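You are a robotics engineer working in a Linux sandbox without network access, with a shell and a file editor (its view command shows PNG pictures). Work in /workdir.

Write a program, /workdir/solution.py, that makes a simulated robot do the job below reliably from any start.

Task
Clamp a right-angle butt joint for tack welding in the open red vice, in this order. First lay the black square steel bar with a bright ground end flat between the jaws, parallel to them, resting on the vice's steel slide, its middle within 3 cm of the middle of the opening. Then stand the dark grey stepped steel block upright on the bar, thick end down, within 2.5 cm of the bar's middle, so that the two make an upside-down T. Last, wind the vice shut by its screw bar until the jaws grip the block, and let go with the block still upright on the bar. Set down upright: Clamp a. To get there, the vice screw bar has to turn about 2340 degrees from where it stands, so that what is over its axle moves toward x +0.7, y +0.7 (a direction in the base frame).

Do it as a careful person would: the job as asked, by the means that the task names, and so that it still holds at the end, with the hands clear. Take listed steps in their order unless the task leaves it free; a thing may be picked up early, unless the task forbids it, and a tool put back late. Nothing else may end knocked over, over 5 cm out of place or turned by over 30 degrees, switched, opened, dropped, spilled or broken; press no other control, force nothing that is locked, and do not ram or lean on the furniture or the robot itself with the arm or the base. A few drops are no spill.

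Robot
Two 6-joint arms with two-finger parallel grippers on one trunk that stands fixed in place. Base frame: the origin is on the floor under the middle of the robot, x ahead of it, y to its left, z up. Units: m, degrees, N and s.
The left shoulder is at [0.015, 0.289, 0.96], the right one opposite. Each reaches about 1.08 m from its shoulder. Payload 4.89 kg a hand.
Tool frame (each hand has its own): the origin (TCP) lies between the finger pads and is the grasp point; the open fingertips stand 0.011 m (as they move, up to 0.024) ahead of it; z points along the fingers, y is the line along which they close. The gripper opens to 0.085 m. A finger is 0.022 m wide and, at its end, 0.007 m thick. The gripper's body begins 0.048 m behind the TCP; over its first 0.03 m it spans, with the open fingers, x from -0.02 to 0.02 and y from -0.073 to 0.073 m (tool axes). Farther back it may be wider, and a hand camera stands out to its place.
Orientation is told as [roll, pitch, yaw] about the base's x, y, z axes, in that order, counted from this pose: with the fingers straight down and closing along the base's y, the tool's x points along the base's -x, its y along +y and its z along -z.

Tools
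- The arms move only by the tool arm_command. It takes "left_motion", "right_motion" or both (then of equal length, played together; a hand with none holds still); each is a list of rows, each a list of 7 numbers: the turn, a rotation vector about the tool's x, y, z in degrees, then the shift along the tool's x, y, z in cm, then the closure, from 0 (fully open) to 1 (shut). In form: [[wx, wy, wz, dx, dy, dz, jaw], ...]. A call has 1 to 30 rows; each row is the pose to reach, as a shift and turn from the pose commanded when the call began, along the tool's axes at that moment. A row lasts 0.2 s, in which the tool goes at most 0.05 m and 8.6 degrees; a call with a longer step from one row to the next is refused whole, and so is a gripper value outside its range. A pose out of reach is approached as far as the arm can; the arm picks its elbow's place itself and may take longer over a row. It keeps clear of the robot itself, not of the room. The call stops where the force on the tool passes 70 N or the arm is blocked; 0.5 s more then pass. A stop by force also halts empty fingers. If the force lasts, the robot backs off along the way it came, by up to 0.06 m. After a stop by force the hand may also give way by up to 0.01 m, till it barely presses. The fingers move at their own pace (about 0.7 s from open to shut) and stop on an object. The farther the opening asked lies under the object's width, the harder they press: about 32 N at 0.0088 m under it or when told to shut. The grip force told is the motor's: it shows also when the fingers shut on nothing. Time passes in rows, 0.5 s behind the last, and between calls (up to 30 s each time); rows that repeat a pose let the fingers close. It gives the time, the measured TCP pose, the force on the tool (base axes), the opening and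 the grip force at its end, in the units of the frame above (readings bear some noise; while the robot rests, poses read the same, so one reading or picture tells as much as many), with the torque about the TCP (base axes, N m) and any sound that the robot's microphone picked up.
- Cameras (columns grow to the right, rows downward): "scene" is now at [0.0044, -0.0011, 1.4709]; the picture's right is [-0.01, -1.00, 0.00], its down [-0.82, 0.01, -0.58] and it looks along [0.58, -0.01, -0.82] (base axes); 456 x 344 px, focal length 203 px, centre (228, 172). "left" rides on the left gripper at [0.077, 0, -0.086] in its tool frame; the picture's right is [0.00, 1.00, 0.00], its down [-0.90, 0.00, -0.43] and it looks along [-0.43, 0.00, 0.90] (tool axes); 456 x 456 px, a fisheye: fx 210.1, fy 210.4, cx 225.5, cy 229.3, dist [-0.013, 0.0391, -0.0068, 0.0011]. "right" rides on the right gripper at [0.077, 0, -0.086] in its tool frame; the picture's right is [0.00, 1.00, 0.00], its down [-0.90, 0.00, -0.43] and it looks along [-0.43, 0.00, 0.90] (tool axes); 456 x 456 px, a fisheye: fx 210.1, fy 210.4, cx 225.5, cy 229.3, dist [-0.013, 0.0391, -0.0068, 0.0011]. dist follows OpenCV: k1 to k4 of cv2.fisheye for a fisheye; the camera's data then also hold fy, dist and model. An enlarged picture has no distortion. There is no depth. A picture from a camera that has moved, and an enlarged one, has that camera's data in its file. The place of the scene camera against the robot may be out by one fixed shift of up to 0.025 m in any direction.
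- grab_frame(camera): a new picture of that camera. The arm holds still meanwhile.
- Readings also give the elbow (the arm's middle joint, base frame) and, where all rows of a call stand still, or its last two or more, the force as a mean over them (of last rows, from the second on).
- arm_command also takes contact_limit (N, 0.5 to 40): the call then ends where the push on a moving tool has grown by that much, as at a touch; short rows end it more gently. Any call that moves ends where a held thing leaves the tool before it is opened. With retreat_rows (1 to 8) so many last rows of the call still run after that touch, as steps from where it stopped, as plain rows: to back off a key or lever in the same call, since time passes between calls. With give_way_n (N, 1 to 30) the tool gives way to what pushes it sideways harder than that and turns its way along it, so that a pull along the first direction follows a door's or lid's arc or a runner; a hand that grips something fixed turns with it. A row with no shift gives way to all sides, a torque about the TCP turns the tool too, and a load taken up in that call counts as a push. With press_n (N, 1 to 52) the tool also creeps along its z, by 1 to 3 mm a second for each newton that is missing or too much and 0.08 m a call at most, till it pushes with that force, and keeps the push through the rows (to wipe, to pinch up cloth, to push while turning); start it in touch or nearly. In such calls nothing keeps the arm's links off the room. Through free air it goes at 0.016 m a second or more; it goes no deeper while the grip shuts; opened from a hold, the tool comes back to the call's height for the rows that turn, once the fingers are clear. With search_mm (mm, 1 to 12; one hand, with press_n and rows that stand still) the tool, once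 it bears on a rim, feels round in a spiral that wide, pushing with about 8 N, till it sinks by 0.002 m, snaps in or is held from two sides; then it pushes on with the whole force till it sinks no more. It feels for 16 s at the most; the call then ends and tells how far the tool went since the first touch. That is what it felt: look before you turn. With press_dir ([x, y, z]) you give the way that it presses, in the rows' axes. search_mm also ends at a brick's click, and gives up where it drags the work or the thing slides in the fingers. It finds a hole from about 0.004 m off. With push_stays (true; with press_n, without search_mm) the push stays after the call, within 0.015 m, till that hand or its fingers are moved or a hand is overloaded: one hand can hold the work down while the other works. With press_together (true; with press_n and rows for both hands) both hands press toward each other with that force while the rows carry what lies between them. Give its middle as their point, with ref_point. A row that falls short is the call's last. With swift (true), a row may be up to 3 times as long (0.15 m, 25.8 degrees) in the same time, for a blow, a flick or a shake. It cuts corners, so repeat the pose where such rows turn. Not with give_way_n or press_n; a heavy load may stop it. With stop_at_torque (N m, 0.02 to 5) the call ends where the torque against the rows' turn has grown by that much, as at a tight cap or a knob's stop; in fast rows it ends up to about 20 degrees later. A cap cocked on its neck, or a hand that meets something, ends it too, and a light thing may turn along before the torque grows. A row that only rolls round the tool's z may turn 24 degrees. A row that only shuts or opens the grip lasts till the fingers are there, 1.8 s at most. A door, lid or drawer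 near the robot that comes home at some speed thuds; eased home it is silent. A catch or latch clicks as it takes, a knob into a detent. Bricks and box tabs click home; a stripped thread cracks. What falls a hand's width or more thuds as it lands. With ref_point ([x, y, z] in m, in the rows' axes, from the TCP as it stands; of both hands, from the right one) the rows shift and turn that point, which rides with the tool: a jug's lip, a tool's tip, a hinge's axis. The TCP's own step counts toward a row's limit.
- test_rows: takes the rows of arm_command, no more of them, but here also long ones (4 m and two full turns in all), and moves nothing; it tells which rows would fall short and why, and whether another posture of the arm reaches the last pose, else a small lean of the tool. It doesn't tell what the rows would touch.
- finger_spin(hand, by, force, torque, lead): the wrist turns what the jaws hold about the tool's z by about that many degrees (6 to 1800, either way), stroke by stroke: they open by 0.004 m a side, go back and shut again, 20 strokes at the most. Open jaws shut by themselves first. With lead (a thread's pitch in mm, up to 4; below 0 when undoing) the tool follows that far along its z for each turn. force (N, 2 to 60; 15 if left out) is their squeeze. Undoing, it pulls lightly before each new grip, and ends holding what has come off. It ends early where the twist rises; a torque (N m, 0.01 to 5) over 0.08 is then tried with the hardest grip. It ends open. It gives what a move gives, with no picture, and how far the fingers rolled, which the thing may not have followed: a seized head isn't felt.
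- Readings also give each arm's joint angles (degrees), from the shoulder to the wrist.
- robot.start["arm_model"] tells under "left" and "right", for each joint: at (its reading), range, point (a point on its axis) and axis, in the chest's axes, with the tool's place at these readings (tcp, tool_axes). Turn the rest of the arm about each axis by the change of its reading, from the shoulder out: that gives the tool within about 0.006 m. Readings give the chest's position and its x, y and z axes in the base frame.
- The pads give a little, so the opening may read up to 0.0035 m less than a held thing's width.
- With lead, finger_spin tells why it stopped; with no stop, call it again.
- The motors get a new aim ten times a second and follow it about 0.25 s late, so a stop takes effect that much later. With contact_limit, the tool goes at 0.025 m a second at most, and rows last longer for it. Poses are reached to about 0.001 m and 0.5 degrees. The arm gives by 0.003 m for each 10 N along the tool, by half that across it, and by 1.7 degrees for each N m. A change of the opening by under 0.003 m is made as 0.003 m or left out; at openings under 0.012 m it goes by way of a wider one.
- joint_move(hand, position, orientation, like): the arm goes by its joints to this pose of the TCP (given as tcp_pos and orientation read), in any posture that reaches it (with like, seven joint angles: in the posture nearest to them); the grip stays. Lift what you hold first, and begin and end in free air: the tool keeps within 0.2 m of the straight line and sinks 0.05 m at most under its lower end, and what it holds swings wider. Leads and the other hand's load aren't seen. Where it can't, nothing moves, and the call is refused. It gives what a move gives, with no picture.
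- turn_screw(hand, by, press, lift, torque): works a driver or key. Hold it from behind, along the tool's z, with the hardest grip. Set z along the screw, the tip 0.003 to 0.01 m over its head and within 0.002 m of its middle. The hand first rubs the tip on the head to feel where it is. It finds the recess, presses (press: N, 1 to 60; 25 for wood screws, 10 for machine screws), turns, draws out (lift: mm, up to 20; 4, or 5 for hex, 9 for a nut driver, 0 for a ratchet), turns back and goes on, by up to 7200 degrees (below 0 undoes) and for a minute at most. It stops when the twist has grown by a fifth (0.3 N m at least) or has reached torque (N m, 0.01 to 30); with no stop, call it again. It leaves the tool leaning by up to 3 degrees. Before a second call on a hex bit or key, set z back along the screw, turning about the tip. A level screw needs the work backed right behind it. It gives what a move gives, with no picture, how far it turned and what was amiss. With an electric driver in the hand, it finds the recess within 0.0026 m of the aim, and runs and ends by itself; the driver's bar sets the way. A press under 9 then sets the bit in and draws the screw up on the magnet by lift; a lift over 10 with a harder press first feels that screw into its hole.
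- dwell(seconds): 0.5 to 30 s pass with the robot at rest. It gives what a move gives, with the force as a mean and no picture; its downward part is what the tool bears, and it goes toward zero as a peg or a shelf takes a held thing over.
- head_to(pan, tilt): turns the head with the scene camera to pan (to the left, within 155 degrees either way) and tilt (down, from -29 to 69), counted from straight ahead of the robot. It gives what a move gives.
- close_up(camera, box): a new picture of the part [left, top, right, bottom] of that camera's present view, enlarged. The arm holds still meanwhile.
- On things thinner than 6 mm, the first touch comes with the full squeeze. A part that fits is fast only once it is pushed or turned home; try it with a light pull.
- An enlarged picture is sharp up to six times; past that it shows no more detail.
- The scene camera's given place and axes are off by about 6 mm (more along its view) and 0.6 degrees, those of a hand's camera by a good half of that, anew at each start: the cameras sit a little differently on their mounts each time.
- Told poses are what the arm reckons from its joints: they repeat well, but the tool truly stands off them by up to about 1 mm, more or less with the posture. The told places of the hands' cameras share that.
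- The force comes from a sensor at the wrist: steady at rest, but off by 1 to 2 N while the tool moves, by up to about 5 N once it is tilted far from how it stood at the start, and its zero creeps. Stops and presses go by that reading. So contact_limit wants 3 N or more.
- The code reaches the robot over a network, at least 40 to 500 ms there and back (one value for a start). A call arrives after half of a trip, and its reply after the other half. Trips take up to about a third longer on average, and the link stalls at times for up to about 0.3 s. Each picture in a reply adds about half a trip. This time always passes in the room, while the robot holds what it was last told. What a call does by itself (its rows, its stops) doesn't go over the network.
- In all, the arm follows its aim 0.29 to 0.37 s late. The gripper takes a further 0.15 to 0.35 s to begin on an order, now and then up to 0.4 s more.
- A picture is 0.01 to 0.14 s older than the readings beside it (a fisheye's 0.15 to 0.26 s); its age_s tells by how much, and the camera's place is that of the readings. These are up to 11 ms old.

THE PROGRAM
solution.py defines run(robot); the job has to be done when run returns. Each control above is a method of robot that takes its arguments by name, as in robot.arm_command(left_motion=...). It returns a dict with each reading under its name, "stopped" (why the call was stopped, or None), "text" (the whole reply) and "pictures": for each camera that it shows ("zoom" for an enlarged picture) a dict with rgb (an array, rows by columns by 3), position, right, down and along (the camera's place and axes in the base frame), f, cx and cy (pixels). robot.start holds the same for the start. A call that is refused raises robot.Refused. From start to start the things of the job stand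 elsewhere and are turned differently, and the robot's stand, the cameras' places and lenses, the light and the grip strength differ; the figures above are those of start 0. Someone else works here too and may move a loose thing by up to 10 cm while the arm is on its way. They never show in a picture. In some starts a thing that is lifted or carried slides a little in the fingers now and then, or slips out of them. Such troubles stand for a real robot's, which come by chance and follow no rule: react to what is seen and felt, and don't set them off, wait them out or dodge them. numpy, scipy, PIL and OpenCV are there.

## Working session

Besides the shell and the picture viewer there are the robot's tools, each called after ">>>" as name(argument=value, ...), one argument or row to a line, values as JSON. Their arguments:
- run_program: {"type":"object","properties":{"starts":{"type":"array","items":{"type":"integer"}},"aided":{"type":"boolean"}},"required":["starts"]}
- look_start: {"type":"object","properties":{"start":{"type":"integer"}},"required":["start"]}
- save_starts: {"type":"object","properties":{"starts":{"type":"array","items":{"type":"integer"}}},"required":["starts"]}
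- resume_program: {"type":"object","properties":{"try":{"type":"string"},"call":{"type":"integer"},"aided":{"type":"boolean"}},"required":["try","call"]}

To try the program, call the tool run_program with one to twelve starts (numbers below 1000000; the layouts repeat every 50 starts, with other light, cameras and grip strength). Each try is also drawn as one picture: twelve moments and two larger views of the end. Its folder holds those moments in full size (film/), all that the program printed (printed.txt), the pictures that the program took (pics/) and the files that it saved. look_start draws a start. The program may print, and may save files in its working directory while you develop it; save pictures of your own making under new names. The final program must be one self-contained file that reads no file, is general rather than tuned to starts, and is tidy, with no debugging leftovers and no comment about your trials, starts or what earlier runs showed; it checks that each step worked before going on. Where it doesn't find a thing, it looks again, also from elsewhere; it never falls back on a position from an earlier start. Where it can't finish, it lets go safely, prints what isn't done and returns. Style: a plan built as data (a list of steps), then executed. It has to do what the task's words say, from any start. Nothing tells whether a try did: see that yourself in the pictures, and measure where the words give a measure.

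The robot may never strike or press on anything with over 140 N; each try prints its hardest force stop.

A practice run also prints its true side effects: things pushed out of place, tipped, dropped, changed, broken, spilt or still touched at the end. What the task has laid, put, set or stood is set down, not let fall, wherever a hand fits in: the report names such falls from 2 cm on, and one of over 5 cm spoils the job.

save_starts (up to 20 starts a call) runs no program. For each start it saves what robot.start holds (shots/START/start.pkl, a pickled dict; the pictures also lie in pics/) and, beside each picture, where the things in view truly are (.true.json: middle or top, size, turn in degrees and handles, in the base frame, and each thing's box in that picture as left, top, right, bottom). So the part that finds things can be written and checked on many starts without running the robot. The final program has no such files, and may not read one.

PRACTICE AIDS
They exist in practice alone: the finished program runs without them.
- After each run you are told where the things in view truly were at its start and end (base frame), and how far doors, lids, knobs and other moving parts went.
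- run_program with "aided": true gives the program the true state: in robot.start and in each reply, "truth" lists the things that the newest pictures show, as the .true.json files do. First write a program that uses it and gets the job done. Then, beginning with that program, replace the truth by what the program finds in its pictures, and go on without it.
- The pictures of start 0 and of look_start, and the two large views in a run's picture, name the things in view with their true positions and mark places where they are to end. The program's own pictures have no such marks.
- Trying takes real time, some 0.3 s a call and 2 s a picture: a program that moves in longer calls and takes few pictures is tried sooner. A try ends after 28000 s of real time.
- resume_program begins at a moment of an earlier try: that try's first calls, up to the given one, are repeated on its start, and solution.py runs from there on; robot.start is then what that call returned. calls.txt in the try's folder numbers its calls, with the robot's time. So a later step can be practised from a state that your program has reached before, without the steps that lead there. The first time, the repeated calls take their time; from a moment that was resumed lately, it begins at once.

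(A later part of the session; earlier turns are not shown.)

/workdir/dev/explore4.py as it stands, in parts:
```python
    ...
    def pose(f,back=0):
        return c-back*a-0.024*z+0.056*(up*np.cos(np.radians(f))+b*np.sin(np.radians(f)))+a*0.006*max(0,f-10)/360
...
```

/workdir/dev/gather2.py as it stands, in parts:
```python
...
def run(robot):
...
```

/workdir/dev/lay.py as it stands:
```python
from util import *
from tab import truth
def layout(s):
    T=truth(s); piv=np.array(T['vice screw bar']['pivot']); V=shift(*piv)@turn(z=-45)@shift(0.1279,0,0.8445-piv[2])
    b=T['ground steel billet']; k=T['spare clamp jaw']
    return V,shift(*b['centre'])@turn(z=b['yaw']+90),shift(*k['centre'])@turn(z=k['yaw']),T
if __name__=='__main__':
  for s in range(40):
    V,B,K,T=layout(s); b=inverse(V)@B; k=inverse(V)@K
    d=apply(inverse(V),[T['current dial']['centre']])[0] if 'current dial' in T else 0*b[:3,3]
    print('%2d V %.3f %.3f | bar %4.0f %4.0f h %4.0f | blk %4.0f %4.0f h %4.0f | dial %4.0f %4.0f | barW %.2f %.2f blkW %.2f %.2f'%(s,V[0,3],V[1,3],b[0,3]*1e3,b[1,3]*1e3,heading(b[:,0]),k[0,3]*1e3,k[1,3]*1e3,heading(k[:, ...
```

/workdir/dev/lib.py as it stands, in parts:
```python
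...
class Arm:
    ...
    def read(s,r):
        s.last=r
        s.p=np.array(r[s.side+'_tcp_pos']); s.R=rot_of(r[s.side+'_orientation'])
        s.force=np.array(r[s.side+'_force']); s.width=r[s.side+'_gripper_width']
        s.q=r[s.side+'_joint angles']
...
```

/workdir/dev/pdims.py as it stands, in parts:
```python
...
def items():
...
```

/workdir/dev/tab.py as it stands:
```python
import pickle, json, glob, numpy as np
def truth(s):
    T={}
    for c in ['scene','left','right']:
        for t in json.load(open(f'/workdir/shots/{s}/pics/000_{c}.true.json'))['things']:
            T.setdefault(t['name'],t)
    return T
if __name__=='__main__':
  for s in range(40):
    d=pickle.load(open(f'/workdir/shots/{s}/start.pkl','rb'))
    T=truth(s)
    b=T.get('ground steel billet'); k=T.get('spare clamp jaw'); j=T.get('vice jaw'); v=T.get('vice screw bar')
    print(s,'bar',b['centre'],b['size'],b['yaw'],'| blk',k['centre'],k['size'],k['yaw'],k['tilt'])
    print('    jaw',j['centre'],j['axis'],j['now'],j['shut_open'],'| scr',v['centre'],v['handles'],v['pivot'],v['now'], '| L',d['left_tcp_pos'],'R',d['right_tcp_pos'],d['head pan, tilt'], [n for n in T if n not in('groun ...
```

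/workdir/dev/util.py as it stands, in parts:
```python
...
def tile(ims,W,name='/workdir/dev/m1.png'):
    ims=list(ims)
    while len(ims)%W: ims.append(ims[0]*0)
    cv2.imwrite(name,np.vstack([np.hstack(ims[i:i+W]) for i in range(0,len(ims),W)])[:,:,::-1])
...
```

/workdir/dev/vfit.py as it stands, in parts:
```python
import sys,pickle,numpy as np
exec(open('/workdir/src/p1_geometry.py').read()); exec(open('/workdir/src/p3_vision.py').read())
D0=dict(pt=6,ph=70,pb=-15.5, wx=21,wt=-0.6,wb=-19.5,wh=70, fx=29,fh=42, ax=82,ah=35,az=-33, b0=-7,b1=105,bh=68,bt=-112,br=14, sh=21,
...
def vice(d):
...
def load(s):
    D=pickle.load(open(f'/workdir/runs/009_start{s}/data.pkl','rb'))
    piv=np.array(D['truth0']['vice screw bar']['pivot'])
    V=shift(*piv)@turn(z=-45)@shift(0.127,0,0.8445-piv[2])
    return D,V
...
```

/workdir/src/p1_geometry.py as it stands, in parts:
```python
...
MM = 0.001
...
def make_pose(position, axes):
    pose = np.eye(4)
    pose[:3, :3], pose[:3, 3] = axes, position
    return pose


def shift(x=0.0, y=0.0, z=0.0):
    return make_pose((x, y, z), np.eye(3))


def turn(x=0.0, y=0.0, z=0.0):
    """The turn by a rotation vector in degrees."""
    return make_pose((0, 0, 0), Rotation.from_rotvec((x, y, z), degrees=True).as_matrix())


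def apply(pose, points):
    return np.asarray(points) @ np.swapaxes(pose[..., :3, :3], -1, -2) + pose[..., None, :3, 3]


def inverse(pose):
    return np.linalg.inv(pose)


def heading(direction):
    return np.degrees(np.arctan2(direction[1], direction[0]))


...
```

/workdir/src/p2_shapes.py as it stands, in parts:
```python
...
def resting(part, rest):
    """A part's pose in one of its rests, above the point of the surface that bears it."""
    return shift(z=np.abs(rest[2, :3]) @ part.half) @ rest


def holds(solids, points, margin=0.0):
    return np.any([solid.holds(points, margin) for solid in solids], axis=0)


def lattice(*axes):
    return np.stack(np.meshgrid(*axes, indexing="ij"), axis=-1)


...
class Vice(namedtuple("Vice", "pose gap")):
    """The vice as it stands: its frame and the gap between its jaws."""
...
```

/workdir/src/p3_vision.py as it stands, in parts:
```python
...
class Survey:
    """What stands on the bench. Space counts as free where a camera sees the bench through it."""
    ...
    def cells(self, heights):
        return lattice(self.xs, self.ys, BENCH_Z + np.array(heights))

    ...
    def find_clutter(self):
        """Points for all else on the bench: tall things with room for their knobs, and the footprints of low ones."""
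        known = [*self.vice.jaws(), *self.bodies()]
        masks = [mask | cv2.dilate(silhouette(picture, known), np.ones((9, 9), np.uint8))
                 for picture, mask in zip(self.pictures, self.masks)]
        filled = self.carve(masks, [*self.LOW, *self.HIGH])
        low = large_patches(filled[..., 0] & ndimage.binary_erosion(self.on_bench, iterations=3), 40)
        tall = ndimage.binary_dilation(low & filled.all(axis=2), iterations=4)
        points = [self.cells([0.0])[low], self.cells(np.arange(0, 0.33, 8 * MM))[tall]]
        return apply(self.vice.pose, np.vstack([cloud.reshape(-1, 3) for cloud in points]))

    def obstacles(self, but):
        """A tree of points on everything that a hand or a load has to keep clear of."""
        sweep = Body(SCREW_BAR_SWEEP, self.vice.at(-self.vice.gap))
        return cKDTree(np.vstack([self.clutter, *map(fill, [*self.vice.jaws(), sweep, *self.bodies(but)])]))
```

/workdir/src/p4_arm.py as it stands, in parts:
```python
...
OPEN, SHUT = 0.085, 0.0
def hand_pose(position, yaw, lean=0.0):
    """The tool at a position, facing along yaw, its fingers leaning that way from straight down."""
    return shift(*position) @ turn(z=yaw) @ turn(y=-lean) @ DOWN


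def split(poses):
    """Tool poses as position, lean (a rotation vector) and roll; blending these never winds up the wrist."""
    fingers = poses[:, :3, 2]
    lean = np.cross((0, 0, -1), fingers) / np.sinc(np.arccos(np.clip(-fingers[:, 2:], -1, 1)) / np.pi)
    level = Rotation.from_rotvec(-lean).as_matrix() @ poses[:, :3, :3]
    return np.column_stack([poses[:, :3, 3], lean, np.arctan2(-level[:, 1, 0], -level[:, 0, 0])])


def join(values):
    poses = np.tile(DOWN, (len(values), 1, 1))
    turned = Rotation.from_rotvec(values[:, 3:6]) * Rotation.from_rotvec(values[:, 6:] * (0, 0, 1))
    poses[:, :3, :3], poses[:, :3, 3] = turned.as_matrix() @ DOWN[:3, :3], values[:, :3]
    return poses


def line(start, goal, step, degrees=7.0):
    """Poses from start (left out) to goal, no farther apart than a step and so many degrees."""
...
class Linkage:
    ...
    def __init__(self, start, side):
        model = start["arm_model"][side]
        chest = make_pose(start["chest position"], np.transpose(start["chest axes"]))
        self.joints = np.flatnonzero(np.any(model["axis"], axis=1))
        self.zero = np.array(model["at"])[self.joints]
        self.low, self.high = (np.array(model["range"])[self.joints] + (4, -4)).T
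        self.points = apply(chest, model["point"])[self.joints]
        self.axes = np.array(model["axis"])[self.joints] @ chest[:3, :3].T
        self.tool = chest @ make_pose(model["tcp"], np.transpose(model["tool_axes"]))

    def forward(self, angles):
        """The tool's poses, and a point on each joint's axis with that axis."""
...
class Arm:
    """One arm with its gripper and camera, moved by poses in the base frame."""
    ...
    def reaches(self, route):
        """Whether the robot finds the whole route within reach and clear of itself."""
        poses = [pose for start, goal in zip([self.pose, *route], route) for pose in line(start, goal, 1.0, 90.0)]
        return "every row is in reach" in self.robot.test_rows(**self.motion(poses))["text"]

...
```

View /workdir/runs/009_start14/film.png

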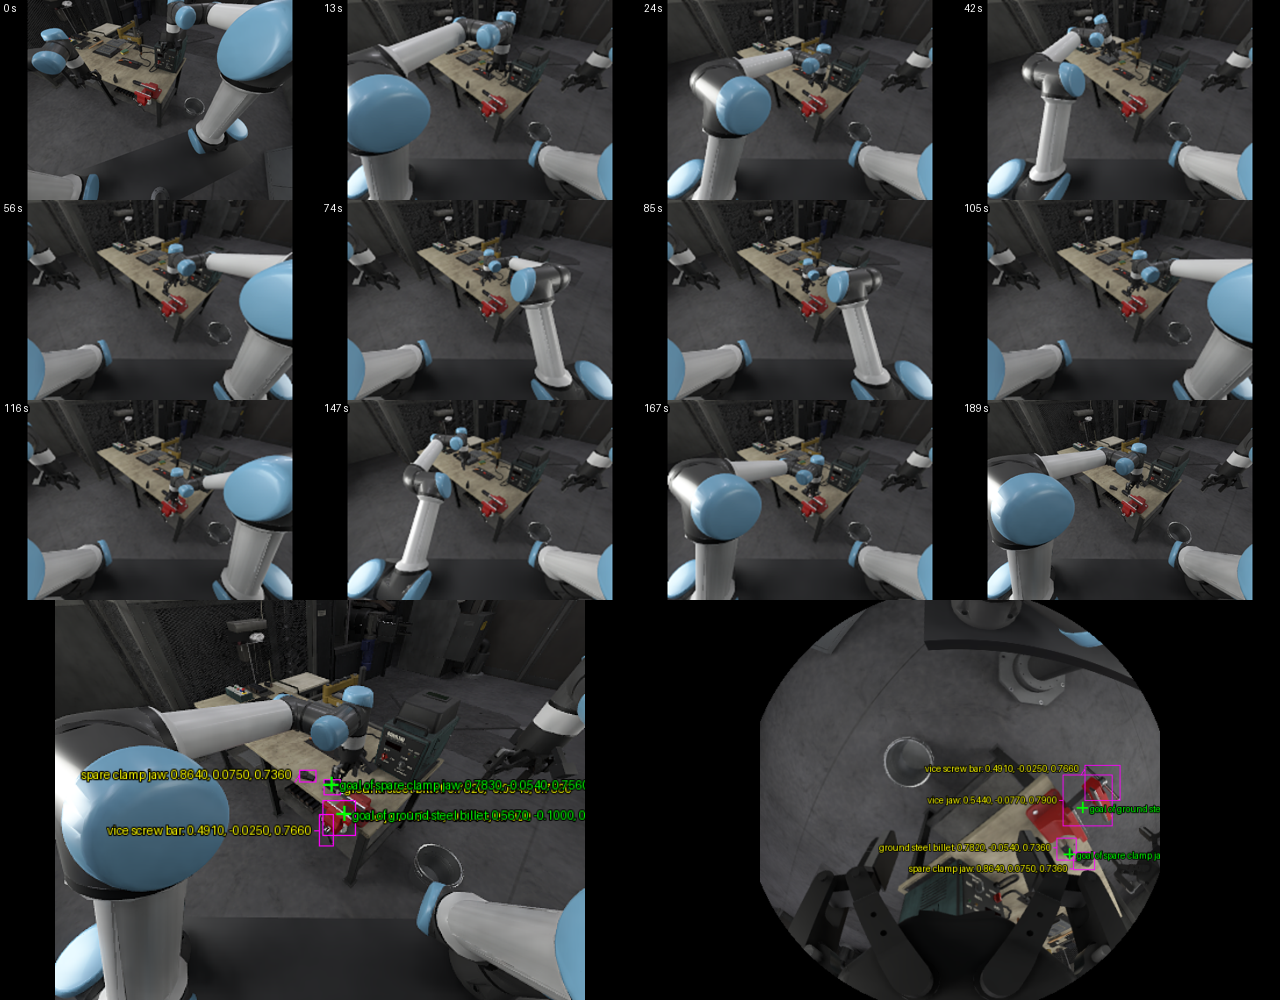

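```bash
cd /workdir && cat runs/009_start14/printed.txt; cat runs/009_start15/printed.txt; cat runs/009_start20/printed.txt; cat dev/explore5.py dev/explore4.py; python - <<'E'
import pickle
d=pickle.load(open('shots/3/start.pkl','rb'))
print(d['arm_model'])
print([k for k in d])
E
```

```text
survey [-7.19841047e-04 -9.08370715e-05  3.00000000e-04] [31.6, 35.9, 0.0, 59.4, 114.7, 85.8, -12.4]
survey [ 0.00109026 -0.00058074  0.0007    ] [12.2, 47.8, 0.0, 38.0, 102.7, 79.3, -31.4]
grip t 82.1 F [0.1 0.2 0.5] T [-0.06, 0.03, 0.02] w 0.0329 g 25.8 rel (array([-0.,  0., 29.]), -45.0, 0)
lift t 84.0 F [ 0.  -0.6 -7.5] T [0.1, -0.03, 0.0] w 0.0329 g 25.7 rel (array([ 0., -0., 28.]), -45.0, 0)
STOP stopped in row 4 (right hand): the held thing left the tool; the commanded pose is now the measured one
high t 87.7 F [ 0.  -0.3  0.1] T [0.06, 0.0, 0.0] w 0.0 g 20.8 rel (array([ -2.,   3., 127.]), -45.0, 0)
over t 90.9 F [ 0.3 -0.3 -0.3] T [0.06, 0.05, 0.01] w 0.0 g 20.9 rel (array([-185., -118.,  179.]), -45.0, 0)
low t 93.6 F [-0.4  0.   0. ] T [0.01, -0.06, 0.0] w 0.0 g 21.0 rel (array([-185., -117.,  106.]), -45.0, 0)
down t 98.3 F [ 0.3 -0.2  0.5] T [0.03, 0.04, 0.02] w 0.0 g 20.7 rel (array([-185., -118.,   88.]), -45.0, 0)
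open t 100.4 F [-0.9 -2.5  8.4] T [0.14, 0.09, -0.01] w 0.0389 g 0.1 rel (array([-184., -118.,   93.]), -45.0, 0)
drawn t 138.3 F [-0.3 -0.1 -0.3] T [0.04, -0.06, 0.0] w 0.0852 g 0.2 rel (array([-185., -119.,  213.]), -45.0, 0)
grip t 156.5 F [ 0.1 -0.1  1.1] T [-0.03, -0.05, 0.03] w 0.036 g 25.9 rel (array([ 0.,  0., 15.]), 82.0, 0)
lift t 158.2 F [ 0.5  0.1 -5.4] T [0.0, 0.05, 0.0] w 0.036 g 26.0 rel (array([ 1.,  0., 14.]), 82.0, 1)
STOP stopped in row 7 (left hand): the held thing left the tool; the commanded pose is now the measured one
high t 162.6 F [ 0.4 -0.5  0.4] T [0.08, 0.02, 0.02] w 0.0 g 21.3 rel (array([-69., -14., 182.]), 85.0, 90)
over t 167.1 F [ 0.8 -0.5  0.3] T [0.07, 0.11, 0.03] w 0.0 g 20.6 rel (array([-100.,  333.,  194.]), 85.0, 90)
down t 174.6 F [0.7 0.2 0.3] T [-0.03, 0.09, 0.02] w 0.0 g 21.1 rel (array([-101.,  334.,  129.]), 85.0, 90)
open t 176.6 F [ 1.1 -0.3  0.7] T [0.03, 0.13, 0.01] w 0.06 g 0.1 rel (array([-97., 335., 129.]), 85.0, 90)
survey [-0.00021984 -0.00069084 -0.0002    ] [34.7, 28.4, 0.0, 71.0, 118.8, 86.6, -9.8]
survey [-0.00020974  0.00011926 -0.0004    ] [13.4, 35.8, 0.0, 58.9, 111.5, 79.7, -30.1]
grip t 66.5 F [-0.4  0.1 -0.4] T [0.03, 0.06, 0.01] w 0.0328 g 22.7 rel (array([ 0., -0., 29.]), -45.0, 0)
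lift t 68.1 F [ 0.5 -0.5 -8.3] T [0.1, 0.06, -0.01] w 0.0328 g 23.2 rel (array([ 1.,  0., 28.]), -45.0, 1)
high t 71.5 F [ 0.3 -0.1 -8.3] T [0.05, 0.03, -0.01] w 0.0328 g 22.4 rel (array([ 0., -1., 28.]), -45.0, 1)
over t 74.8 F [ 0.6 -0.4 -8.3] T [0.08, 0.09, -0.02] w 0.0328 g 22.8 rel (array([-0.,  0., 28.]), -45.0, 0)
low t 77.1 F [ 0.4 -0.6 -7.5] T [0.12, 0.04, 0.0] w 0.0328 g 22.6 rel (array([-0.,  0., 28.]), -45.0, 0)
STOP stopped in row 11 (right hand): the force on the tool changed by as much as was asked; the commanded pose now lies on the row's line, as far along as the tool got
down t 80.0 F [ 0.4 -0.5 -7.7] T [0.1, 0.04, 0.0] w 0.0328 g 22.9 rel (array([ 0.,  1., 30.]), -45.0, 1)
open t 81.5 F [ 0.4 -0.3 -0.2] T [0.06, 0.04, -0.01] w 0.0388 g 0.0 rel (array([-0., -0., 36.]), -45.0, 0)
STOP stopped in row 9 (right hand): the force on the tool changed by as much as was asked; the commanded pose now lies on the row's line, as far along as the tool got
drawn t 110.9 F [ 0.3 -0.2 -0.4] T [0.03, 0.06, -0.01] w 0.0853 g 0.0 rel (array([ -1.,  17., 152.]), -45.0, 0)
grip t 125.6 F [ 0.   0.3 -0.1] T [0.0, 0.03, -0.01] w 0.036 g 23.2 rel (array([-1., -0., 14.]), -29.0, 0)
lift t 126.9 F [ 0.4 -0.5 -6.9] T [0.07, 0.07, -0.02] w 0.036 g 23.3 rel (array([-0., -1., 14.]), -29.0, 0)
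high t 130.4 F [ 0.6 -0.6 -6.8] T [0.07, 0.08, -0.01] w 0.036 g 22.1 rel (array([-1., -0., 14.]), -29.0, 0)
over t 135.1 F [ 0.6 -0.2 -6.6] T [0.03, 0.09, -0.01] w 0.036 g 22.7 rel (array([ 0.,  0., 33.]), -45.0, 0)
STOP stopped in row 5 (left hand): the force on the tool changed by as much as was asked; the commanded pose now lies on the row's line, as far along as the tool got
down t 138.4 F [ 0.1 -0.5 -5.2] T [0.03, 0.01, -0.01] w 0.036 g 22.8 rel (array([ 0., -0., 33.]), -45.0, 1)
open t 140.0 F [ 0.3  0.  -0.2] T [0.0, 0.04, 0.0] w 0.0608 g 0.1 rel (array([ 0., -0., 33.]), -45.0, 0)
survey [8.01589529e-05 7.09162928e-04 6.00000000e-04] [31.5, 35.9, 0.0, 59.1, 114.4, 85.4, -12.6]
survey [ 4.90260221e-04 -8.07358037e-05  1.40000000e-03] [12.2, 47.7, 0.0, 38.2, 102.7, 79.5, -31.2]
grip t 67.4 F [-1.3 -0.3  1.7] T [0.12, -0.16, 0.02] w 0.0332 g 45.3 rel (array([-0., -0., 28.]), -45.0, 0)
lift t 69.0 F [-0.3  0.4 -7.5] T [-0.06, -0.05, -0.02] w 0.0332 g 44.8 rel (array([-0.,  0., 29.]), -45.0, 0)
STOP stopped in row 6 (right hand): the held thing left the tool; the commanded pose is now the measured one
high t 72.4 F [-0.6  0.   0.2] T [0.0, -0.07, 0.0] w 0.0 g 31.3 rel (array([ -4.,  43., 177.]), -172.0, 160)
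over t 75.0 F [-0.6 -0.2  0.9] T [0.05, -0.07, 0.0] w 0.0 g 35.8 rel (array([-109., -142.,  180.]), -174.0, 180)
low t 77.3 F [-0.3  0.   1.1] T [-0.02, -0.03, 0.0] w 0.0 g 36.3 rel (array([-109., -143.,  105.]), -174.0, 180)
down t 81.7 F [-0.4  0.3  1. ] T [-0.04, -0.04, 0.01] w 0.0 g 36.2 rel (array([-110., -142.,   90.]), -174.0, 180)
open t 83.3 F [-2.3  0.1  7.3] T [-0.16, -0.1, -0.04] w 0.0388 g 0.0 rel (array([-109., -143.,   93.]), -174.0, 180)
drawn t 115.5 F [-0.6  0.8  0.2] T [-0.13, -0.07, -0.02] w 0.0848 g 0.0 rel (array([-109., -143.,  214.]), -174.0, 180)
grip t 130.8 F [-0.4 -0.1 -0.3] T [0.0, -0.06, 0.0] w 0.036 g 44.6 rel (array([-0., -0., 15.]), 172.0, 0)
lift t 132.2 F [ 0.1 -0.5 -6.5] T [0.06, 0.02, 0.0] w 0.036 g 44.3 rel (array([ 0., -0., 15.]), 172.0, 0)
high t 135.8 F [-0.1 -0.5 -6.4] T [0.06, 0.01, 0.0] w 0.036 g 44.8 rel (array([-0.,  1., 15.]), 172.0, 0)
over t 139.3 F [-0.1  0.3 -6.4] T [-0.04, 0.01, 0.0] w 0.036 g 44.2 rel (array([-0., -0., 15.]), 135.0, 1)
down t 146.1 F [-0.5 -0.3 -5.7] T [0.04, -0.07, 0.01] w 0.036 g 44.3 rel (array([-1.,  0., 15.]), 135.0, 0)
open t 147.7 F [-0.5 -0.2  0.1] T [0.01, -0.07, 0.01] w 0.0604 g 0.1 rel (array([ 0., -0., 41.]), 133.0, 0)
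def run(robot):
    A=Arm(robot,'right'); A.jaw=1
    piv=np.array([0.432,-0.036,0.766]); mid=piv+0.091*a
    S=lambda t: state(robot,piv,t,A)
    S('begin')
    for R,name in ((frame(-up,-b),'y along a'),(frame(-up,-a),'x along a')):
      A.move(at(mid,0.92),R)
      for N in (12,20,30):
        A.move(at(mid,0.87),R); A.move(at(mid,0.845),R,step=0.01)
        A.move(at(mid,0.83),R,step=0.001,contact_limit=4); S('touch')
        r=A.play([(A.p,R,1)]*6,press_n=N); S('press %s %d'%(name,N))
        r=A.play([(A.p-a*0.001*i,R,1) for i in range(1,20)],press_n=N); S('dragged')
        r=A.play([(A.p+a*0.001*i,R,1) for i in range(1,20)],press_n=N); S('back')
        A.move(at(A.p,0.87),R,step=0.01); S('off')
def run(robot):
    T={t['name']:t for t in robot.start['truth']}
    L=Arm(robot,'left'); Rr=Arm(robot,'right')
    a=unit([1,-1,0]); b=unit([1,1,0]); up=np.array([0,0,1.])
    piv=np.array(T['vice screw bar']['pivot']); mid=piv+0.091*a
    pics={}
    def J(w): return 1-w/0.085
    def at(p,z): return np.array([p[0],p[1],z])
    def state(tag,r=None,A=None):
        r=robot.grab_frame(camera='scene'); t={t['name']:t for t in r['truth']}
        s=tag
        for n in ('ground steel billet','spare clamp jaw'):
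            if n in t: c=np.array(t[n]['centre']); s+=' | %s a %.1f b %.1f z %.1f yaw %s tilt %s'%(n[:6],(c-piv)@a*1000,(c-piv)@b*1000,c[2]*1000,t[n]['yaw'],t[n]['tilt'])
        if 'vice screw bar' in t: s+=' scr %s'%t['vice screw bar']['now']
        if A: s+=' F %s w %s z %.4f g %s'%(A.force,A.width,A.p[2],A.last[A.side+'_finger_force'])
        print(s)
    bar=np.array(T['ground steel billet']['centre']); R=frame(-up,-b)
    A=Rr
    A.move(at(bar,0.92),R,jaw=J(0.055)); A.move(at(bar,0.80),R); A.move(at(bar,0.753-0.012+0.0233),R,step=0.01); state('pre',A=A)
    A.move(A.p,R,jaw=1); state('grip',A=A)
    A.move(at(bar,0.80),R,step=0.01); state('lift',A=A)
    A.move(at(bar,0.915),R,step=0.02); A.move(at(mid,0.915),R,step=0.025); state('over',A=A)
    A.move(at(mid,0.842),R,step=0.01); state('low',A=A)
    A.move(at(mid,0.825),R,step=0.001,contact_limit=5); state('down',A=A)
    A.move(A.p,R,jaw=J(0.039)); state('open',A=A)
    A.move(at(mid,0.88),R,step=0.01); A.move(at(mid,0.98),R); state('up',A=A)
    A.move([0.5,-0.35,1.05],frame(-up,[-1,0,0]),jaw=0)
    A=L
    k=np.array(T['spare clamp jaw']['centre']); y=np.radians(T['spare clamp jaw']['yaw']); x=np.array([np.cos(y),np.sin(y),0]); x*=np.sign(x@a)
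    R=frame(-up,-x)
    A.move(at(k,0.92),R,jaw=J(0.065)); A.move(at(k,0.72+0.058),R,step=0.02); A.move(A.p,R,jaw=1); state('grip',A=A)
    A.move(at(k,0.80),R,step=0.01); state('lift',A=A)
    A.move(at(k,0.93),R,step=0.02); R=frame(-up,-a); A.move(at(mid,0.93),R,step=0.025,turn=5); state('over',A=A)
    A.move(at(mid,0.886),R,step=0.01); A.move(at(mid,0.866),R,step=0.001,contact_limit=5); state('down',A=A)
    A.move(A.p,R,jaw=J(0.06)); state('open',A=A)
    A.move(at(mid,1.0),R,step=0.02); state('up',A=A)
    pics['placed']=robot.close_up(camera='left',box=[125,100,325,300])['pictures']['zoom']
    c=piv-0.010*a
    A.move(c-0.08*a+[0,0,0.2],R,jaw=1)
    t,yw=np.radians([22,22]); z=(a*np.cos(yw)-b*np.sin(yw))*np.cos(t)-up*np.sin(t); R=frame(z,-a)
    def pose(f,back=0):
        return c-back*a-0.024*z+0.056*(up*np.cos(np.radians(f))+b*np.sin(np.radians(f)))+a*0.006*max(0,f-10)/360
    A.move(pose(-30,0.05),R); print(A.p-pose(-30,0.05),A.q)
    print(robot.test_rows(left_motion=A.rows([(pose(f),R,1) for f in range(-30,330,15)]))['text'])
    pics['front']=robot.grab_frame(camera='left')['pictures']['left']
    A.move(pose(-30),R,step=0.005,contact_limit=8); state('in',A=A)
    f=-30
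    while f<2500:
        st=5 if f<2250 else 2
        r=A.play([(pose(f+st*i),R,1) for i in range(1,19)],contact_limit=15); f+=st*18
        d=A.p+0.024*z-c; ff=np.degrees(np.arctan2(d@b,d@up)); tg=b*np.cos(np.radians(ff))-up*np.sin(np.radians(ff))
        print(f,round(ff),'Ft %.1f'%(A.force@tg),A.force,r['time_s'],[t['now'] for t in r['truth'] if 'vice' in t['name']])
        if f%360==330: state('turn',A=A)
        if r['stopped']: break
    state('end',A=A)
    pics['tight']=robot.grab_frame(camera='left')['pictures']['left']
    A.move(A.p-tg*0.008,R,step=0.004); A.move(A.p-0.06*a,R,step=0.02); A.move(c-0.08*a+[0,0,0.25],frame(-up,-a)); A.move(at(mid,1.0),jaw=0); state('done',A=A)
    pics['done']=robot.close_up(camera='left',box=[125,100,325,300])['pictures']['zoom']
    pickle.dump(pics,open('pics.pkl','wb'))
{'left': {'at': [18.21, 9.89, 0.0, 91.26, 101.14, 90.0, 18.22], 'range': [[-170.0, 170.0], [-95.0, 112.0], [0.0, 0.0], [2.0, 164.0], [-66.0, 273.0], [-170.0, 170.0], [-175.0, 175.0]], 'point': [[0.06, 0.42, 0.0], [0.0169, 0.2889, 0.0], [0.0169, 0.2889, 0.0], [0.1272, 0.3905, 0.4187], [0.4925, 0.2704, 0.3429], [0.4528, 0.1497, 0.3429], [0.5478, 0.1185, 0.2429]], 'axis': [[0.0, 0.0, -1.0], [0.3125, 0.9499, 0.0], [0.0, 0.0, 0.0], [0.3125, 0.9499, 0.0], [-0.3125, -0.9499, 0.0], [0.9499, -0.3125, -0.0002], [0.0002, 0.0, 1.0]], 'slides': [False, False, False, False, False, False, False], 'tcp': [0.5478, 0.1185, 0.1008], 'tool_axes': [[-1.0, -0.0001, 0.0002], [-0.0001, 1.0, 0.0], [-0.0002, 0.0, -1.0]]}, 'right': {'at': [4.52, -4.65, 0.0, 103.06, 98.43, 89.99, 4.51], 'range': [[-170.0, 170.0], [-95.0, 112.0], [0.0, 0.0], [2.0, 164.0], [-66.0, 273.0], [-170.0, 170.0], [-175.0, 175.0]], 'point': [[0.06, -0.42, 0.0], [0.0491, -0.2824, 0.0], [0.0491, -0.2824, 0.0], [0.0251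, -0.4157, 0.4236], [0.4117, -0.3852, 0.3663], [0.4016, -0.2585, 0.3663], [0.5014, -0.2506, 0.2663]], 'axis': [[0.0, 0.0, 1.0], [-0.0789, 0.9969, 0.0], [0.0, 0.0, 0.0], [-0.0789, 0.9969, 0.0], [0.0789, -0.9969, 0.0], [-0.9969, -0.0789, -0.0003], [0.0003, 0.0001, -1.0]], 'slides': [False, False, False, False, False, False, False], 'tcp': [0.5014, -0.2506, 0.1243], 'tool_axes': [[-1.0, -0.0002, -0.0003], [-0.0002, 1.0, 0.0001], [0.0003, 0.0001, -1.0]]}}
['stopped', 'text', 'time_s', 'left_tcp_pos', 'left_orientation', 'left_force', 'left_wrist_torque', 'left_gripper_width', 'left_finger_force', 'left_joint angles', 'left_elbow', 'right_tcp_pos', 'right_orientation', 'right_force', 'right_wrist_torque', 'right_gripper_width', 'right_finger_force', 'right_joint angles', 'right_elbow', 'chest position', 'chest axes', 'head pan, tilt', 'pictures', 'arm_model']
```

```bash
cd /workdir && cat > src/p0_doc.py <<'E'
"""Clamp a right-angle butt joint in the red vice: lay the bar, stand the block on it, wind the jaws shut.

The things are found by fitting their shapes to the edges in the hand cameras' pictures. The job is the
list PLAN at the end of this file: each step has an action and a check, and run() always works on the
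first step whose check fails, so that whatever slips or is moved is fetched again.
"""
E
cat > src/p5_plan.py <<'E'


# --------------------------------------------------------------------------- planning how to move a part

SLACK = 0.018  # how much wider than a part the fingers come down around it
LOW_CARRY, HIGH_CARRY = 0.03, 0.045  # a load's height over the bench and over the jaws
ROOMY = 0.012  # clearance beyond this counts for no more

# A hold's frame lies in the part, with y along the line of closing. The fingertips go past its origin by depth.
Hold = namedtuple("Hold", "frame width depth steepest cost")
VICE_HOLDS = {
    "bar": [Hold(np.eye(4), 0.033, -4.5 * MM, 9, 0)],
    "block": [Hold(shift(z=-9 * MM), 0.036, depth * MM, 36, cost) for depth, cost in ((0, 0), (-7, 10))]}
BENCH_HOLDS = {
    "bar": [Hold(turn(x=roll) @ shift(x * MM), 0.033, 6 * MM, 61, 1.5 * abs(x))
            for roll in (0, 90) for x in (0, -18, 18, -34, 34)],
    "block": [Hold(shift(z=-9 * MM) @ turn(z=yaw), width, depth * MM, 61, cost)
              for yaw, width, depth, cost in ((0, 0.036, 7, 0), (0, 0.036, -7, 25), (90, 0.0305, 7, 5))]}
LEANS = (0, 8, -8, 16, -16, 25, -25, 35, -35, 45, -45, 53, -53, 60, -60)

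# A grip is the tool's pose in the part's frame; the stations are the part's poses on its way, the goal last.
Transfer = namedtuple("Transfer", "cost arm hold grip stations")


def tip_reach(opening):
    """How far the fingertips stand ahead of the TCP."""
    return 0.0242 - 0.0132 * (opening / OPEN) ** 3


def hand_spheres(opening):
    """Spheres (x, y, z, radius) in the tool frame that cover the gripper and its camera."""
    half, tip = opening / 2 / MM, tip_reach(opening) / MM
    side = [(x, half + 5, tip - back, 5.5) for x in (-6, 6) for back in (5, 15, 25, 35)]
    side += [(x, half + 19, tip - 50, 12) for x in (-7, 7)]
    side += [(0, half + 26, tip - 75, 17), (0, 52, tip - 100, 19), (80, 30, -108, 22), (80, 10, -108, 22)]
    body = [(0, 0, -back, 40) for back in (90, 130, 170)]
    return MM * np.array(side + [(x, -y, z, radius) for x, y, z, radius in side] + body)


def load_spheres(part, hold, grip):
    """The hand's spheres together with some that cover the part that it holds."""
    axis = np.eye(3)[part.half.argmax()] * (part.half.max() - 0.012)
    middles = apply(inverse(grip), np.linspace(-axis, axis, 4))
    return np.vstack([hand_spheres(hold.width), np.column_stack([middles, np.full(4, 0.025)])])


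def lean_of(poses):
    return np.degrees(np.arccos(np.clip(-poses[..., 2, 2], -1, 1)))


def at_height(pose, height):
    return shift(z=height - pose[2, 3]) @ pose


def approach(grasp):
    """The tool's poses on its way in to a grasp: above it, then twice where it looks at the part."""
    far, near = grasp @ shift(z=-0.1), grasp @ shift(z=-0.05)
    return [shift(-0.06, 0, 0.1) @ far, far, near]


class Planner:
    """Chooses arm, grip and way for a part, within the arms' reach and clear of all that was surveyed."""

    def __init__(self, arms, survey, part):
        self.arms, self.vice, self.part = arms, survey.vice, part
        self.pose, self.obstacles = survey.poses[part.name], survey.obstacles(but=part)
        self.bench = self.vice.pose[2, 3] + BENCH_Z

    def room(self, arm, routes):
        """The least clearance on each route, a list of (tool pose, spheres, margin); negative if it fails."""
        count = len(routes)
        angles, here = np.tile(arm.angles, (count, 1)), split(np.tile(arm.pose, (count, 1, 1)))
        room = np.full(count, ROOMY)
        for legs in zip(*routes):
            goals, spheres, margins = map(np.array, zip(*legs))
            way = split(goals) - here
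            steps = int(max(np.linalg.norm(way[:, :3], axis=1).max() / 0.02, np.abs(way[:, 3:]).max() / 0.2)) + 1
            for _ in range(steps):
                here = here + way / steps
                angles, met = arm.linkage.solve(join(here), angles)
                _, joints, _ = arm.linkage.forward(angles)
                forearm = np.linspace(joints[:, 2], joints[:, 3], 5, axis=1)
                middles = np.concatenate([apply(join(here), spheres[..., :3]), forearm, joints[:, 4:]], axis=1)
                radii = np.pad(spheres[..., 3], ((0, 0), (0, 7)), constant_values=0.075)
                distance = np.minimum(self.obstacles.query(middles, distance_upper_bound=0.12)[0],
                                      middles[..., 2] - self.bench)
                room = np.where(met, np.minimum(room, (distance - radii).min(axis=1) - margins), -1)
        return room

    def way_in(self, hold, grip):
        grasp = self.pose @ grip
        above, far, near = approach(grasp)
        wide = hand_spheres(OPEN)
        return [(above, wide, 0.02), (far, wide, 0.01), (near, wide, 0.003),
                (grasp, hand_spheres(hold.width + SLACK), 0.001)]

    def way_on(self, hold, grip, stations):
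        """The legs from lift-off to the goal; the last few millimetres are left to the sense of touch."""
        hand, load = hand_spheres(hold.width + 0.004), load_spheres(self.part, hold, grip)
        legs = zip(stations, (hand, load, hand, load, hand), (0.0, 0.008, 0.0, 0.008, -0.01))
        travels = [np.linalg.norm(a[:2, 3] - b[:2, 3]) > MM for a, b in zip([self.pose, *stations], stations)]
        return [(station @ grip, spheres, margin if moves or margin <= 0 else -0.03)
                for (station, spheres, margin), moves in zip(legs, travels)]

    def grips(self, holds):
        """The (cost, arm, hold, grip) with which a hand can take the part, the cheapest first."""
        grips = []
        for hold in holds:
            frame = self.pose @ hold.frame
            if abs(frame[2, 1]) < 0.3:
                for yaw in heading(frame[:3, 1]) + np.array([90, -90]):
                    grasps = (hand_pose(frame[:3, 3], yaw, lean) @ shift(z=hold.depth - tip_reach(hold.width))
                              for lean in LEANS if abs(lean) < hold.steepest)
                    grips += [(hold, inverse(self.pose) @ grasp) for grasp in grasps]
        found = []
        for arm in self.arms if grips else []:
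            rooms = self.room(arm, [self.way_in(*grip) for grip in grips])
            found += [(hold.cost + lean_of(self.pose @ grip) - 2 * room / MM, arm, hold, grip)
                      for (hold, grip), room in zip(grips, rooms) if room >= 0]
        return sorted(found, key=lambda entry: entry[0])

    def free_spots(self, radius):
        """Places on the bench, away from its edge, with so much free room around, where a hand reaches straight down."""
        spots = apply(self.vice.pose, lattice(np.arange(0.09, 0.3, 0.03), np.arange(0, 0.5, 0.03), [BENCH_Z]).reshape(-1, 3))
        reach = np.min([np.linalg.norm((spots - arm.linkage.points[0])[:, :2], axis=1) for arm in self.arms], axis=0)
        return spots[(self.obstacles.query(spots + (0, 0, 0.02))[0] > radius) & (reach < 0.86)]

    def stations(self, via, goal, low, high):
        return [at_height(self.pose, low), at_height(via, low), at_height(via, high), at_height(goal, high), goal]

    def choose(self, holds, ways):
        """The cheapest transfer along one of the ways, given as (cost, stations); None if there is none."""
        goals, options = np.array([stations[-1] for _, stations in ways]), []
        for cost, arm, hold, grip in self.grips(holds):
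            places = goals @ grip
            rolls = np.degrees(np.abs(split(places)[:, 6] - split((self.pose @ grip)[None])[0, 6]))
            costs = cost + np.array([way[0] for way in ways]) + 0.5 * lean_of(places) + 0.05 * rolls
            fit = (lean_of(places) < hold.steepest + 1) & (np.abs(places[:, 2, 1]) < 0.3)
            options += [Transfer(costs[i], arm, hold, grip, ways[i][1]) for i in np.argsort(costs) if fit[i]][:40]
        options.sort(key=lambda option: option.cost)
        for first in range(0, min(len(options), 600), 120):
            passed = []
            for arm in self.arms:
                batch = [option for option in options[first:first + 120] if option.arm is arm]
                routes = [self.way_in(*option[2:4]) + self.way_on(*option[2:]) for option in batch]
                passed += [(option, route) for option, route, room
                           in zip(batch, routes, self.room(arm, routes) if batch else []) if room >= 0]
            for option, route in sorted(passed, key=lambda entry: entry[0].cost)[:12]:
                if option.arm.reaches([pose for pose, *_ in route]):
                    return option
        return None

    def into_vice(self, goals):
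        """A transfer that stays low over the bench and rises only beside the vice, if there is room for that."""
        low = self.pose[2, 3] + LOW_CARRY
        high = self.vice.pose[2, 3] + self.part.half[2] + HIGH_CARRY
        spots = self.free_spots(0.065)
        lengths = (100 * np.linalg.norm((spots - goals[0][:3, 3])[:, :2], axis=1)
                   + 40 * np.linalg.norm((spots - self.pose[:3, 3])[:, :2], axis=1))
        ways = [(70, self.stations(self.pose, goal, low, high)) for goal in goals]
        ways += [(lengths[i], self.stations(make_pose(spots[i], goal[:3, :3]), goal, low, high))
                 for i in np.argsort(lengths)[:16:2] for goal in goals]
        return self.choose(VICE_HOLDS[self.part.name], ways)

    def aside(self):
        """A transfer to a free place on the bench, where the part then rests in its proper way."""
        rests = [turn(x=roll) for roll in ((0, 90, 180, 270) if self.part is BAR else (0,))]
        low = max(self.pose[2, 3], self.bench + self.part.half[2]) + LOW_CARRY
        high = low + 0.09
        spots = self.free_spots(0.085)
        lengths = np.linalg.norm((spots - self.pose[:3, 3])[:, :2], axis=1)
        ways = []
        for i in [i for i in np.argsort(lengths) if lengths[i] > 0.03][:24:3]:
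            for goal in (shift(*spots[i]) @ turn(z=yaw) @ resting(self.part, rest)
                         for yaw in range(0, 360, 45) for rest in rests):
                ways += [(50 * lengths[i] + cost, self.stations(self.pose, goal, low, height))
                         for cost, height in ((0, low), (6, high))]
        return self.choose(BENCH_HOLDS[self.part.name], ways) if ways else None
E
python - <<'E'
import re
p='/workdir/src/p4_arm.py'; s=open(p).read()
s=s.replace('+ (4, -4)).T','+ (12, -12)).T'); open(p,'w').write(s)
p='/workdir/src/p3_vision.py'; s=open(p).read()
s=s.replace('points = [self.cells([0.0])[low],','points = [self.cells([0.0, 0.02, 0.04])[low],'); open(p,'w').write(s)
E
cat > dev/t5.py <<'E'
from util import *
from lay import layout
from pdims import items
f,D,W,P=[i for i in items() if '010_start0' in i[0]][0]
S0=Survey([P[n] for n in P if n[:3]=='sur']+[P['tilt_right2']],Vice(W,0.0715),[BAR,BLOCK])
pickle.dump(apply(inverse(W),S0.clutter),open('clutter.pkl','wb'))
E
cat > dev/t6.py <<'E'
from util import *
from lay import layout
C=pickle.load(open('clutter.pkl','rb'))
class FR:
    def __init__(s,st): s.start=st
    def test_rows(s,**k): return {'text':'every row is in reach'}
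def setup(s):
    V,B,K,T=layout(s); st=pickle.load(open(f'/workdir/shots/{s}/start.pkl','rb'))
    arms=[Arm(FR(st),side) for side in('left','right')]
    for A,y in zip(arms,(0.52,-0.52)):
        q=A.angles[None]
        for p in line(A.pose,hand_pose((0.38,y,1.13),0),0.04): q,ok=A.linkage.solve(p[None],q)
        A.pose,A.angles=p,q[0]
    S=Survey.__new__(Survey); S.vice=Vice(V,0.0715); S.poses={'bar':B,'block':K}; S.clutter=apply(V,C)
    return arms,S
def desc(t,S,part):
    g=S.poses[part.name]@t.grip; L=S.vice.local; sp=split(L(g)[None])[0]
    return '%s h%.0f lean%.0f hold(%.0f,%.0f,%.0f) via(%.0f,%.0f) hi%.0f goal(%.0f,%.0f) c%.0f'%(t.arm.side[0],np.degrees(sp[6]),lean_of(g),t.hold.frame[0,3]*1e3,t.hold.width*1e3,t.hold.depth*1e3,*L(t.stations[1])[:2,3]*1e3,(t.stations[2][2,3]-t.stations[1][2,3])*1e3,*L(t.stations[-1])[:2,3]*1e3,t.cost)
def goals(S,part):
    v=S.vice
    if part is BAR: return [v.at(-v.gap/2,0,SLIDE_Z+BAR.half[2])@turn(z=y) for y in(90,-90)]
    return [v.at(-v.gap+0.021,0,SLIDE_Z+0.033+BLOCK.half[2])@turn(z=y) for y in(0,180)]
def solve(arms,S,tag):
    t0=time.time(); o=tag
    for part in(BAR,BLOCK):
        if part.name not in S.poses: continue
        for k in range(4):
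            P=Planner(arms,S,part); t=P.into_vice(goals(S,part))
            if t: o+=' | %s: '%part.name+desc(t,S,part); del S.poses[part.name]; break
            t=P.aside(); q=part
            if not t and part is BAR and 'block' in S.poses: q=BLOCK; t=Planner(arms,S,q).aside()
            if not t: o+=' | %s STUCK'%part.name; del S.poses[part.name]; break
            o+=' | ASIDE %s: '%q.name+desc(t,S,q); S.poses[q.name]=t.stations[-1]
    print(o,'%.0fs'%(time.time()-t0),flush=True)
if __name__=='__main__':
    for s in map(int,sys.argv[1:]): solve(*setup(s),str(s))
E
cd dev && python t5.py && export OMP_NUM_THREADS=1 && (python t6.py $(seq 0 19) > a.txt & python t6.py $(seq 20 39) > b.txt; wait); cat a.txt b.txt
```

```text
0 | ASIDE bar: r h90 lean53 hold(-34,33,6) via(307,25) hi0 goal(270,30) c133 | bar: r h45 lean0 hold(0,33,-5) via(210,30) hi140 goal(-36,0) c5 | block: l h-31 lean0 hold(0,36,0) via(90,150) hi140 goal(-50,0) c3 24s
1 | bar: r h90 lean0 hold(0,33,-5) via(210,60) hi140 goal(-36,0) c2 | block: r h117 lean0 hold(0,36,0) via(90,150) hi140 goal(-50,0) c5 14s
2 | ASIDE bar: r h-90 lean16 hold(0,33,6) via(236,257) hi0 goal(210,210) c9 | bar: r h-90 lean0 hold(0,33,-5) via(90,150) hi140 goal(-36,0) c11 | block: l h-41 lean0 hold(0,36,0) via(90,150) hi140 goal(-50,0) c6 28s
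3 | bar: r h90 lean0 hold(0,33,-5) via(150,150) hi140 goal(-36,0) c2 | block: l h-83 lean0 hold(0,36,0) via(90,150) hi140 goal(-50,0) c3 18s
4 | bar: r h-90 lean8 hold(0,33,-5) via(90,150) hi140 goal(-36,0) c29 | block: r h138 lean0 hold(0,36,0) via(90,150) hi140 goal(-50,0) c6 14s
5 | ASIDE bar: r h-90 lean35 hold(-34,33,6) via(237,361) hi0 goal(180,240) c105 | bar: r h90 lean0 hold(0,33,-5) via(90,150) hi140 goal(-36,0) c1 | block: l h88 lean0 hold(0,36,0) via(90,150) hi140 goal(-50,0) c11 32s
6 | ASIDE bar: r h90 lean53 hold(-34,33,6) via(310,9) hi0 goal(270,-0) c131 | bar: r h45 lean0 hold(0,33,-5) via(210,-0) hi140 goal(-36,0) c5 | block: r h49 lean16 hold(0,36,0) via(90,150) hi140 goal(-50,0) c30 23s
7 | bar: r h90 lean0 hold(0,33,-5) via(210,30) hi140 goal(-36,0) c1 | block: l h-21 lean8 hold(0,36,0) via(90,150) hi140 goal(-50,0) c22 18s
8 | ASIDE bar: r h-90 lean16 hold(0,33,6) via(115,268) hi0 goal(240,90) c17 | bar: r h-90 lean8 hold(0,33,-5) via(210,60) hi140 goal(-36,0) c15 | block: r h166 lean0 hold(0,36,0) via(90,150) hi140 goal(-50,0) c-1 25s
9 | bar: l h90 lean0 hold(0,33,-5) via(90,150) hi140 goal(-36,0) c-4 | block: l h-23 lean0 hold(0,36,0) via(90,150) hi140 goal(-50,0) c4 17s
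10 | bar: r h90 lean0 hold(0,33,-5) via(120,150) hi140 goal(-36,0) c1 | block: l h60 lean0 hold(0,36,0) via(90,150) hi140 goal(-50,0) c2 16s
11 | ASIDE bar: r h-90 lean25 hold(0,33,6) via(162,372) hi0 goal(180,150) c35 | bar: l h135 lean0 hold(0,33,-5) via(90,150) hi140 goal(-36,0) c1 | block: l h75 lean0 hold(0,36,0) via(90,150) hi140 goal(-50,0) c7 27s
12 | bar: r h-90 lean8 hold(0,33,-5) via(90,150) hi140 goal(-36,0) c11 | block: l h54 lean35 hold(0,36,0) via(90,150) hi140 goal(-50,-0) c63 11s
13 | ASIDE bar: r h-90 lean16 hold(0,33,6) via(212,267) hi0 goal(150,210) c10 | bar: r h90 lean0 hold(0,33,-5) via(90,150) hi140 goal(-36,0) c-1 | block: l h17 lean0 hold(0,36,0) via(90,150) hi140 goal(-50,0) c9 29s
14 | bar: l h90 lean0 hold(0,33,-5) via(90,150) hi140 goal(-36,0) c-3 | block: l h-53 lean0 hold(0,36,0) via(90,150) hi140 goal(-50,0) c10 13s
15 | bar: l h90 lean0 hold(0,33,-5) via(90,150) hi140 goal(-36,0) c-0 | block: l h16 lean0 hold(0,36,0) via(90,150) hi140 goal(-50,0) c10 14s
16 | bar: r h90 lean0 hold(0,33,-5) via(90,150) hi140 goal(-36,0) c-0 | ASIDE block: l h49 lean8 hold(0,30,7) via(45,488) hi0 goal(90,210) c7 | block: l h-45 lean0 hold(0,36,0) via(90,150) hi140 goal(-50,0) c1 23s
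17 | bar: r h-90 lean0 hold(0,33,-5) via(210,-0) hi140 goal(-36,0) c26 | block: l h23 lean0 hold(0,36,0) via(90,150) hi140 goal(-50,0) c7 14s
18 | bar: r h90 lean0 hold(0,33,-5) via(90,150) hi140 goal(-36,0) c-3 | block: l h14 lean16 hold(0,36,0) via(90,150) hi140 goal(-50,0) c35 16s
19 | bar: r h90 lean0 hold(0,33,-5) via(210,0) hi140 goal(-36,0) c2 | block: l h84 lean0 hold(0,36,0) via(90,150) hi140 goal(-50,0) c3 14s
20 | bar: r h90 lean0 hold(0,33,-5) via(90,150) hi140 goal(-36,0) c-1 | block: l h37 lean0 hold(0,36,0) via(90,150) hi140 goal(-50,0) c6 17s
21 | bar: r h90 lean0 hold(0,33,-5) via(90,150) hi140 goal(-36,0) c-1 | block: l h67 lean0 hold(0,36,0) via(90,150) hi140 goal(-50,0) c6 16s
22 | ASIDE bar: l h-90 lean0 hold(34,33,6) via(67,320) hi90 goal(150,210) c54 | bar: r h0 lean0 hold(0,33,-5) via(90,150) hi140 goal(-36,0) c3 | block: l h20 lean8 hold(0,36,0) via(90,150) hi140 goal(-50,0) c16 25s
23 | ASIDE bar: r h-90 lean53 hold(0,33,6) via(154,432) hi90 goal(210,180) c88 | bar: r h90 lean0 hold(0,33,-5) via(90,150) hi140 goal(-36,0) c1 | block: l h7 lean0 hold(0,36,0) via(90,150) hi140 goal(-50,0) c7 40s
24 | bar: r h90 lean0 hold(0,33,-5) via(90,150) hi140 goal(-36,0) c2 | block: l h78 lean16 hold(0,36,-7) via(90,150) hi140 goal(-50,0) c46 14s
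25 | ASIDE bar: r h-90 lean16 hold(0,33,6) via(207,260) hi0 goal(210,210) c9 | bar: r h90 lean0 hold(0,33,-5) via(180,120) hi140 goal(-36,0) c14 | block: r h144 lean0 hold(0,36,0) via(90,150) hi140 goal(-50,0) c-1 27s
26 | ASIDE bar: r h-90 lean8 hold(-18,33,6) via(250,229) hi0 goal(90,180) c45 | bar: l h90 lean0 hold(0,33,-5) via(90,150) hi140 goal(-36,0) c-3 | block: l h62 lean0 hold(0,36,0) via(90,150) hi140 goal(-50,0) c8 28s
27 | bar: r h90 lean0 hold(0,33,-5) via(210,30) hi140 goal(-36,0) c3 | ASIDE block: l h32 lean8 hold(0,30,7) via(117,434) hi0 goal(90,300) c0 | block: l h-45 lean0 hold(0,36,0) via(90,150) hi140 goal(-50,0) c5 24s
28 | bar: r h-90 lean8 hold(0,33,-5) via(210,-0) hi140 goal(-36,0) c38 | block: r h161 lean0 hold(0,36,0) via(90,150) hi140 goal(-50,-0) c-1 10s
29 | bar: r h90 lean0 hold(0,33,-5) via(90,150) hi140 goal(-36,0) c0 | ASIDE block: l h-168 lean16 hold(0,30,7) via(57,465) hi0 goal(90,180) c20 | block: l h-90 lean0 hold(0,36,0) via(90,150) hi140 goal(-50,-0) c2 24s
30 | ASIDE bar: r h-90 lean25 hold(0,33,6) via(207,321) hi0 goal(150,210) c28 | bar: r h90 lean0 hold(0,33,-5) via(90,150) hi140 goal(-36,0) c-1 | block: r h-177 lean0 hold(0,36,0) via(90,150) hi140 goal(-50,0) c2 29s
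31 | ASIDE bar: r h90 lean16 hold(0,33,6) via(117,335) hi0 goal(120,210) c16 | bar: l h90 lean0 hold(0,33,-5) via(90,150) hi140 goal(-36,0) c-2 | block: l h-47 lean0 hold(0,36,0) via(90,150) hi140 goal(-50,0) c6 25s
32 | bar: l h-90 lean0 hold(0,33,-5) via(90,240) hi140 goal(-36,0) c8 | block: l h-68 lean0 hold(0,36,0) via(90,150) hi140 goal(-50,0) c4 14s
33 | bar: l h-90 lean0 hold(0,33,-5) via(120,150) hi140 goal(-36,0) c7 | block: l h-27 lean0 hold(0,36,0) via(90,150) hi140 goal(-50,0) c0 15s
34 | ASIDE bar: r h-90 lean35 hold(0,33,6) via(158,397) hi0 goal(150,210) c48 | bar: r h90 lean0 hold(0,33,-5) via(90,150) hi140 goal(-36,0) c-1 | block: l h67 lean0 hold(0,36,0) via(90,150) hi140 goal(-50,0) c11 30s
35 | bar: l h-90 lean0 hold(0,33,-5) via(90,150) hi140 goal(-36,0) c6 | block: l h-21 lean16 hold(0,36,0) via(90,150) hi140 goal(-50,0) c53 12s
36 | bar: r h90 lean0 hold(0,33,-5) via(210,30) hi140 goal(-36,0) c2 | block: r h-68 lean8 hold(0,36,0) via(90,150) hi140 goal(-50,0) c17 15s
37 | bar: r h90 lean0 hold(0,33,-5) via(210,30) hi140 goal(-36,0) c1 | block: l h129 lean0 hold(0,36,0) via(90,150) hi140 goal(-50,0) c16 9s
38 | ASIDE block: l h65 lean0 hold(0,36,7) via(111,144) hi0 goal(120,180) c-21 | ASIDE block: l h45 lean0 hold(0,36,7) via(120,180) hi0 goal(90,180) c-22 | ASIDE block: l h45 lean0 hold(0,36,7) via(90,180) hi0 goal(120,180) c-22 | ASIDE block: l h45 lean0 hold(0,36,7) via(120,180) hi0 goal(90,180) c-22 | block: l h45 lean0 hold(0,36,0) via(90,150) hi140 goal(-50,0) c0 63s
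39 | bar: r h90 lean0 hold(0,33,-5) via(90,150) hi140 goal(-36,0) c-1 | block: l h-4 lean8 hold(0,36,0) via(90,150) hi140 goal(-50,0) c20 11s
```

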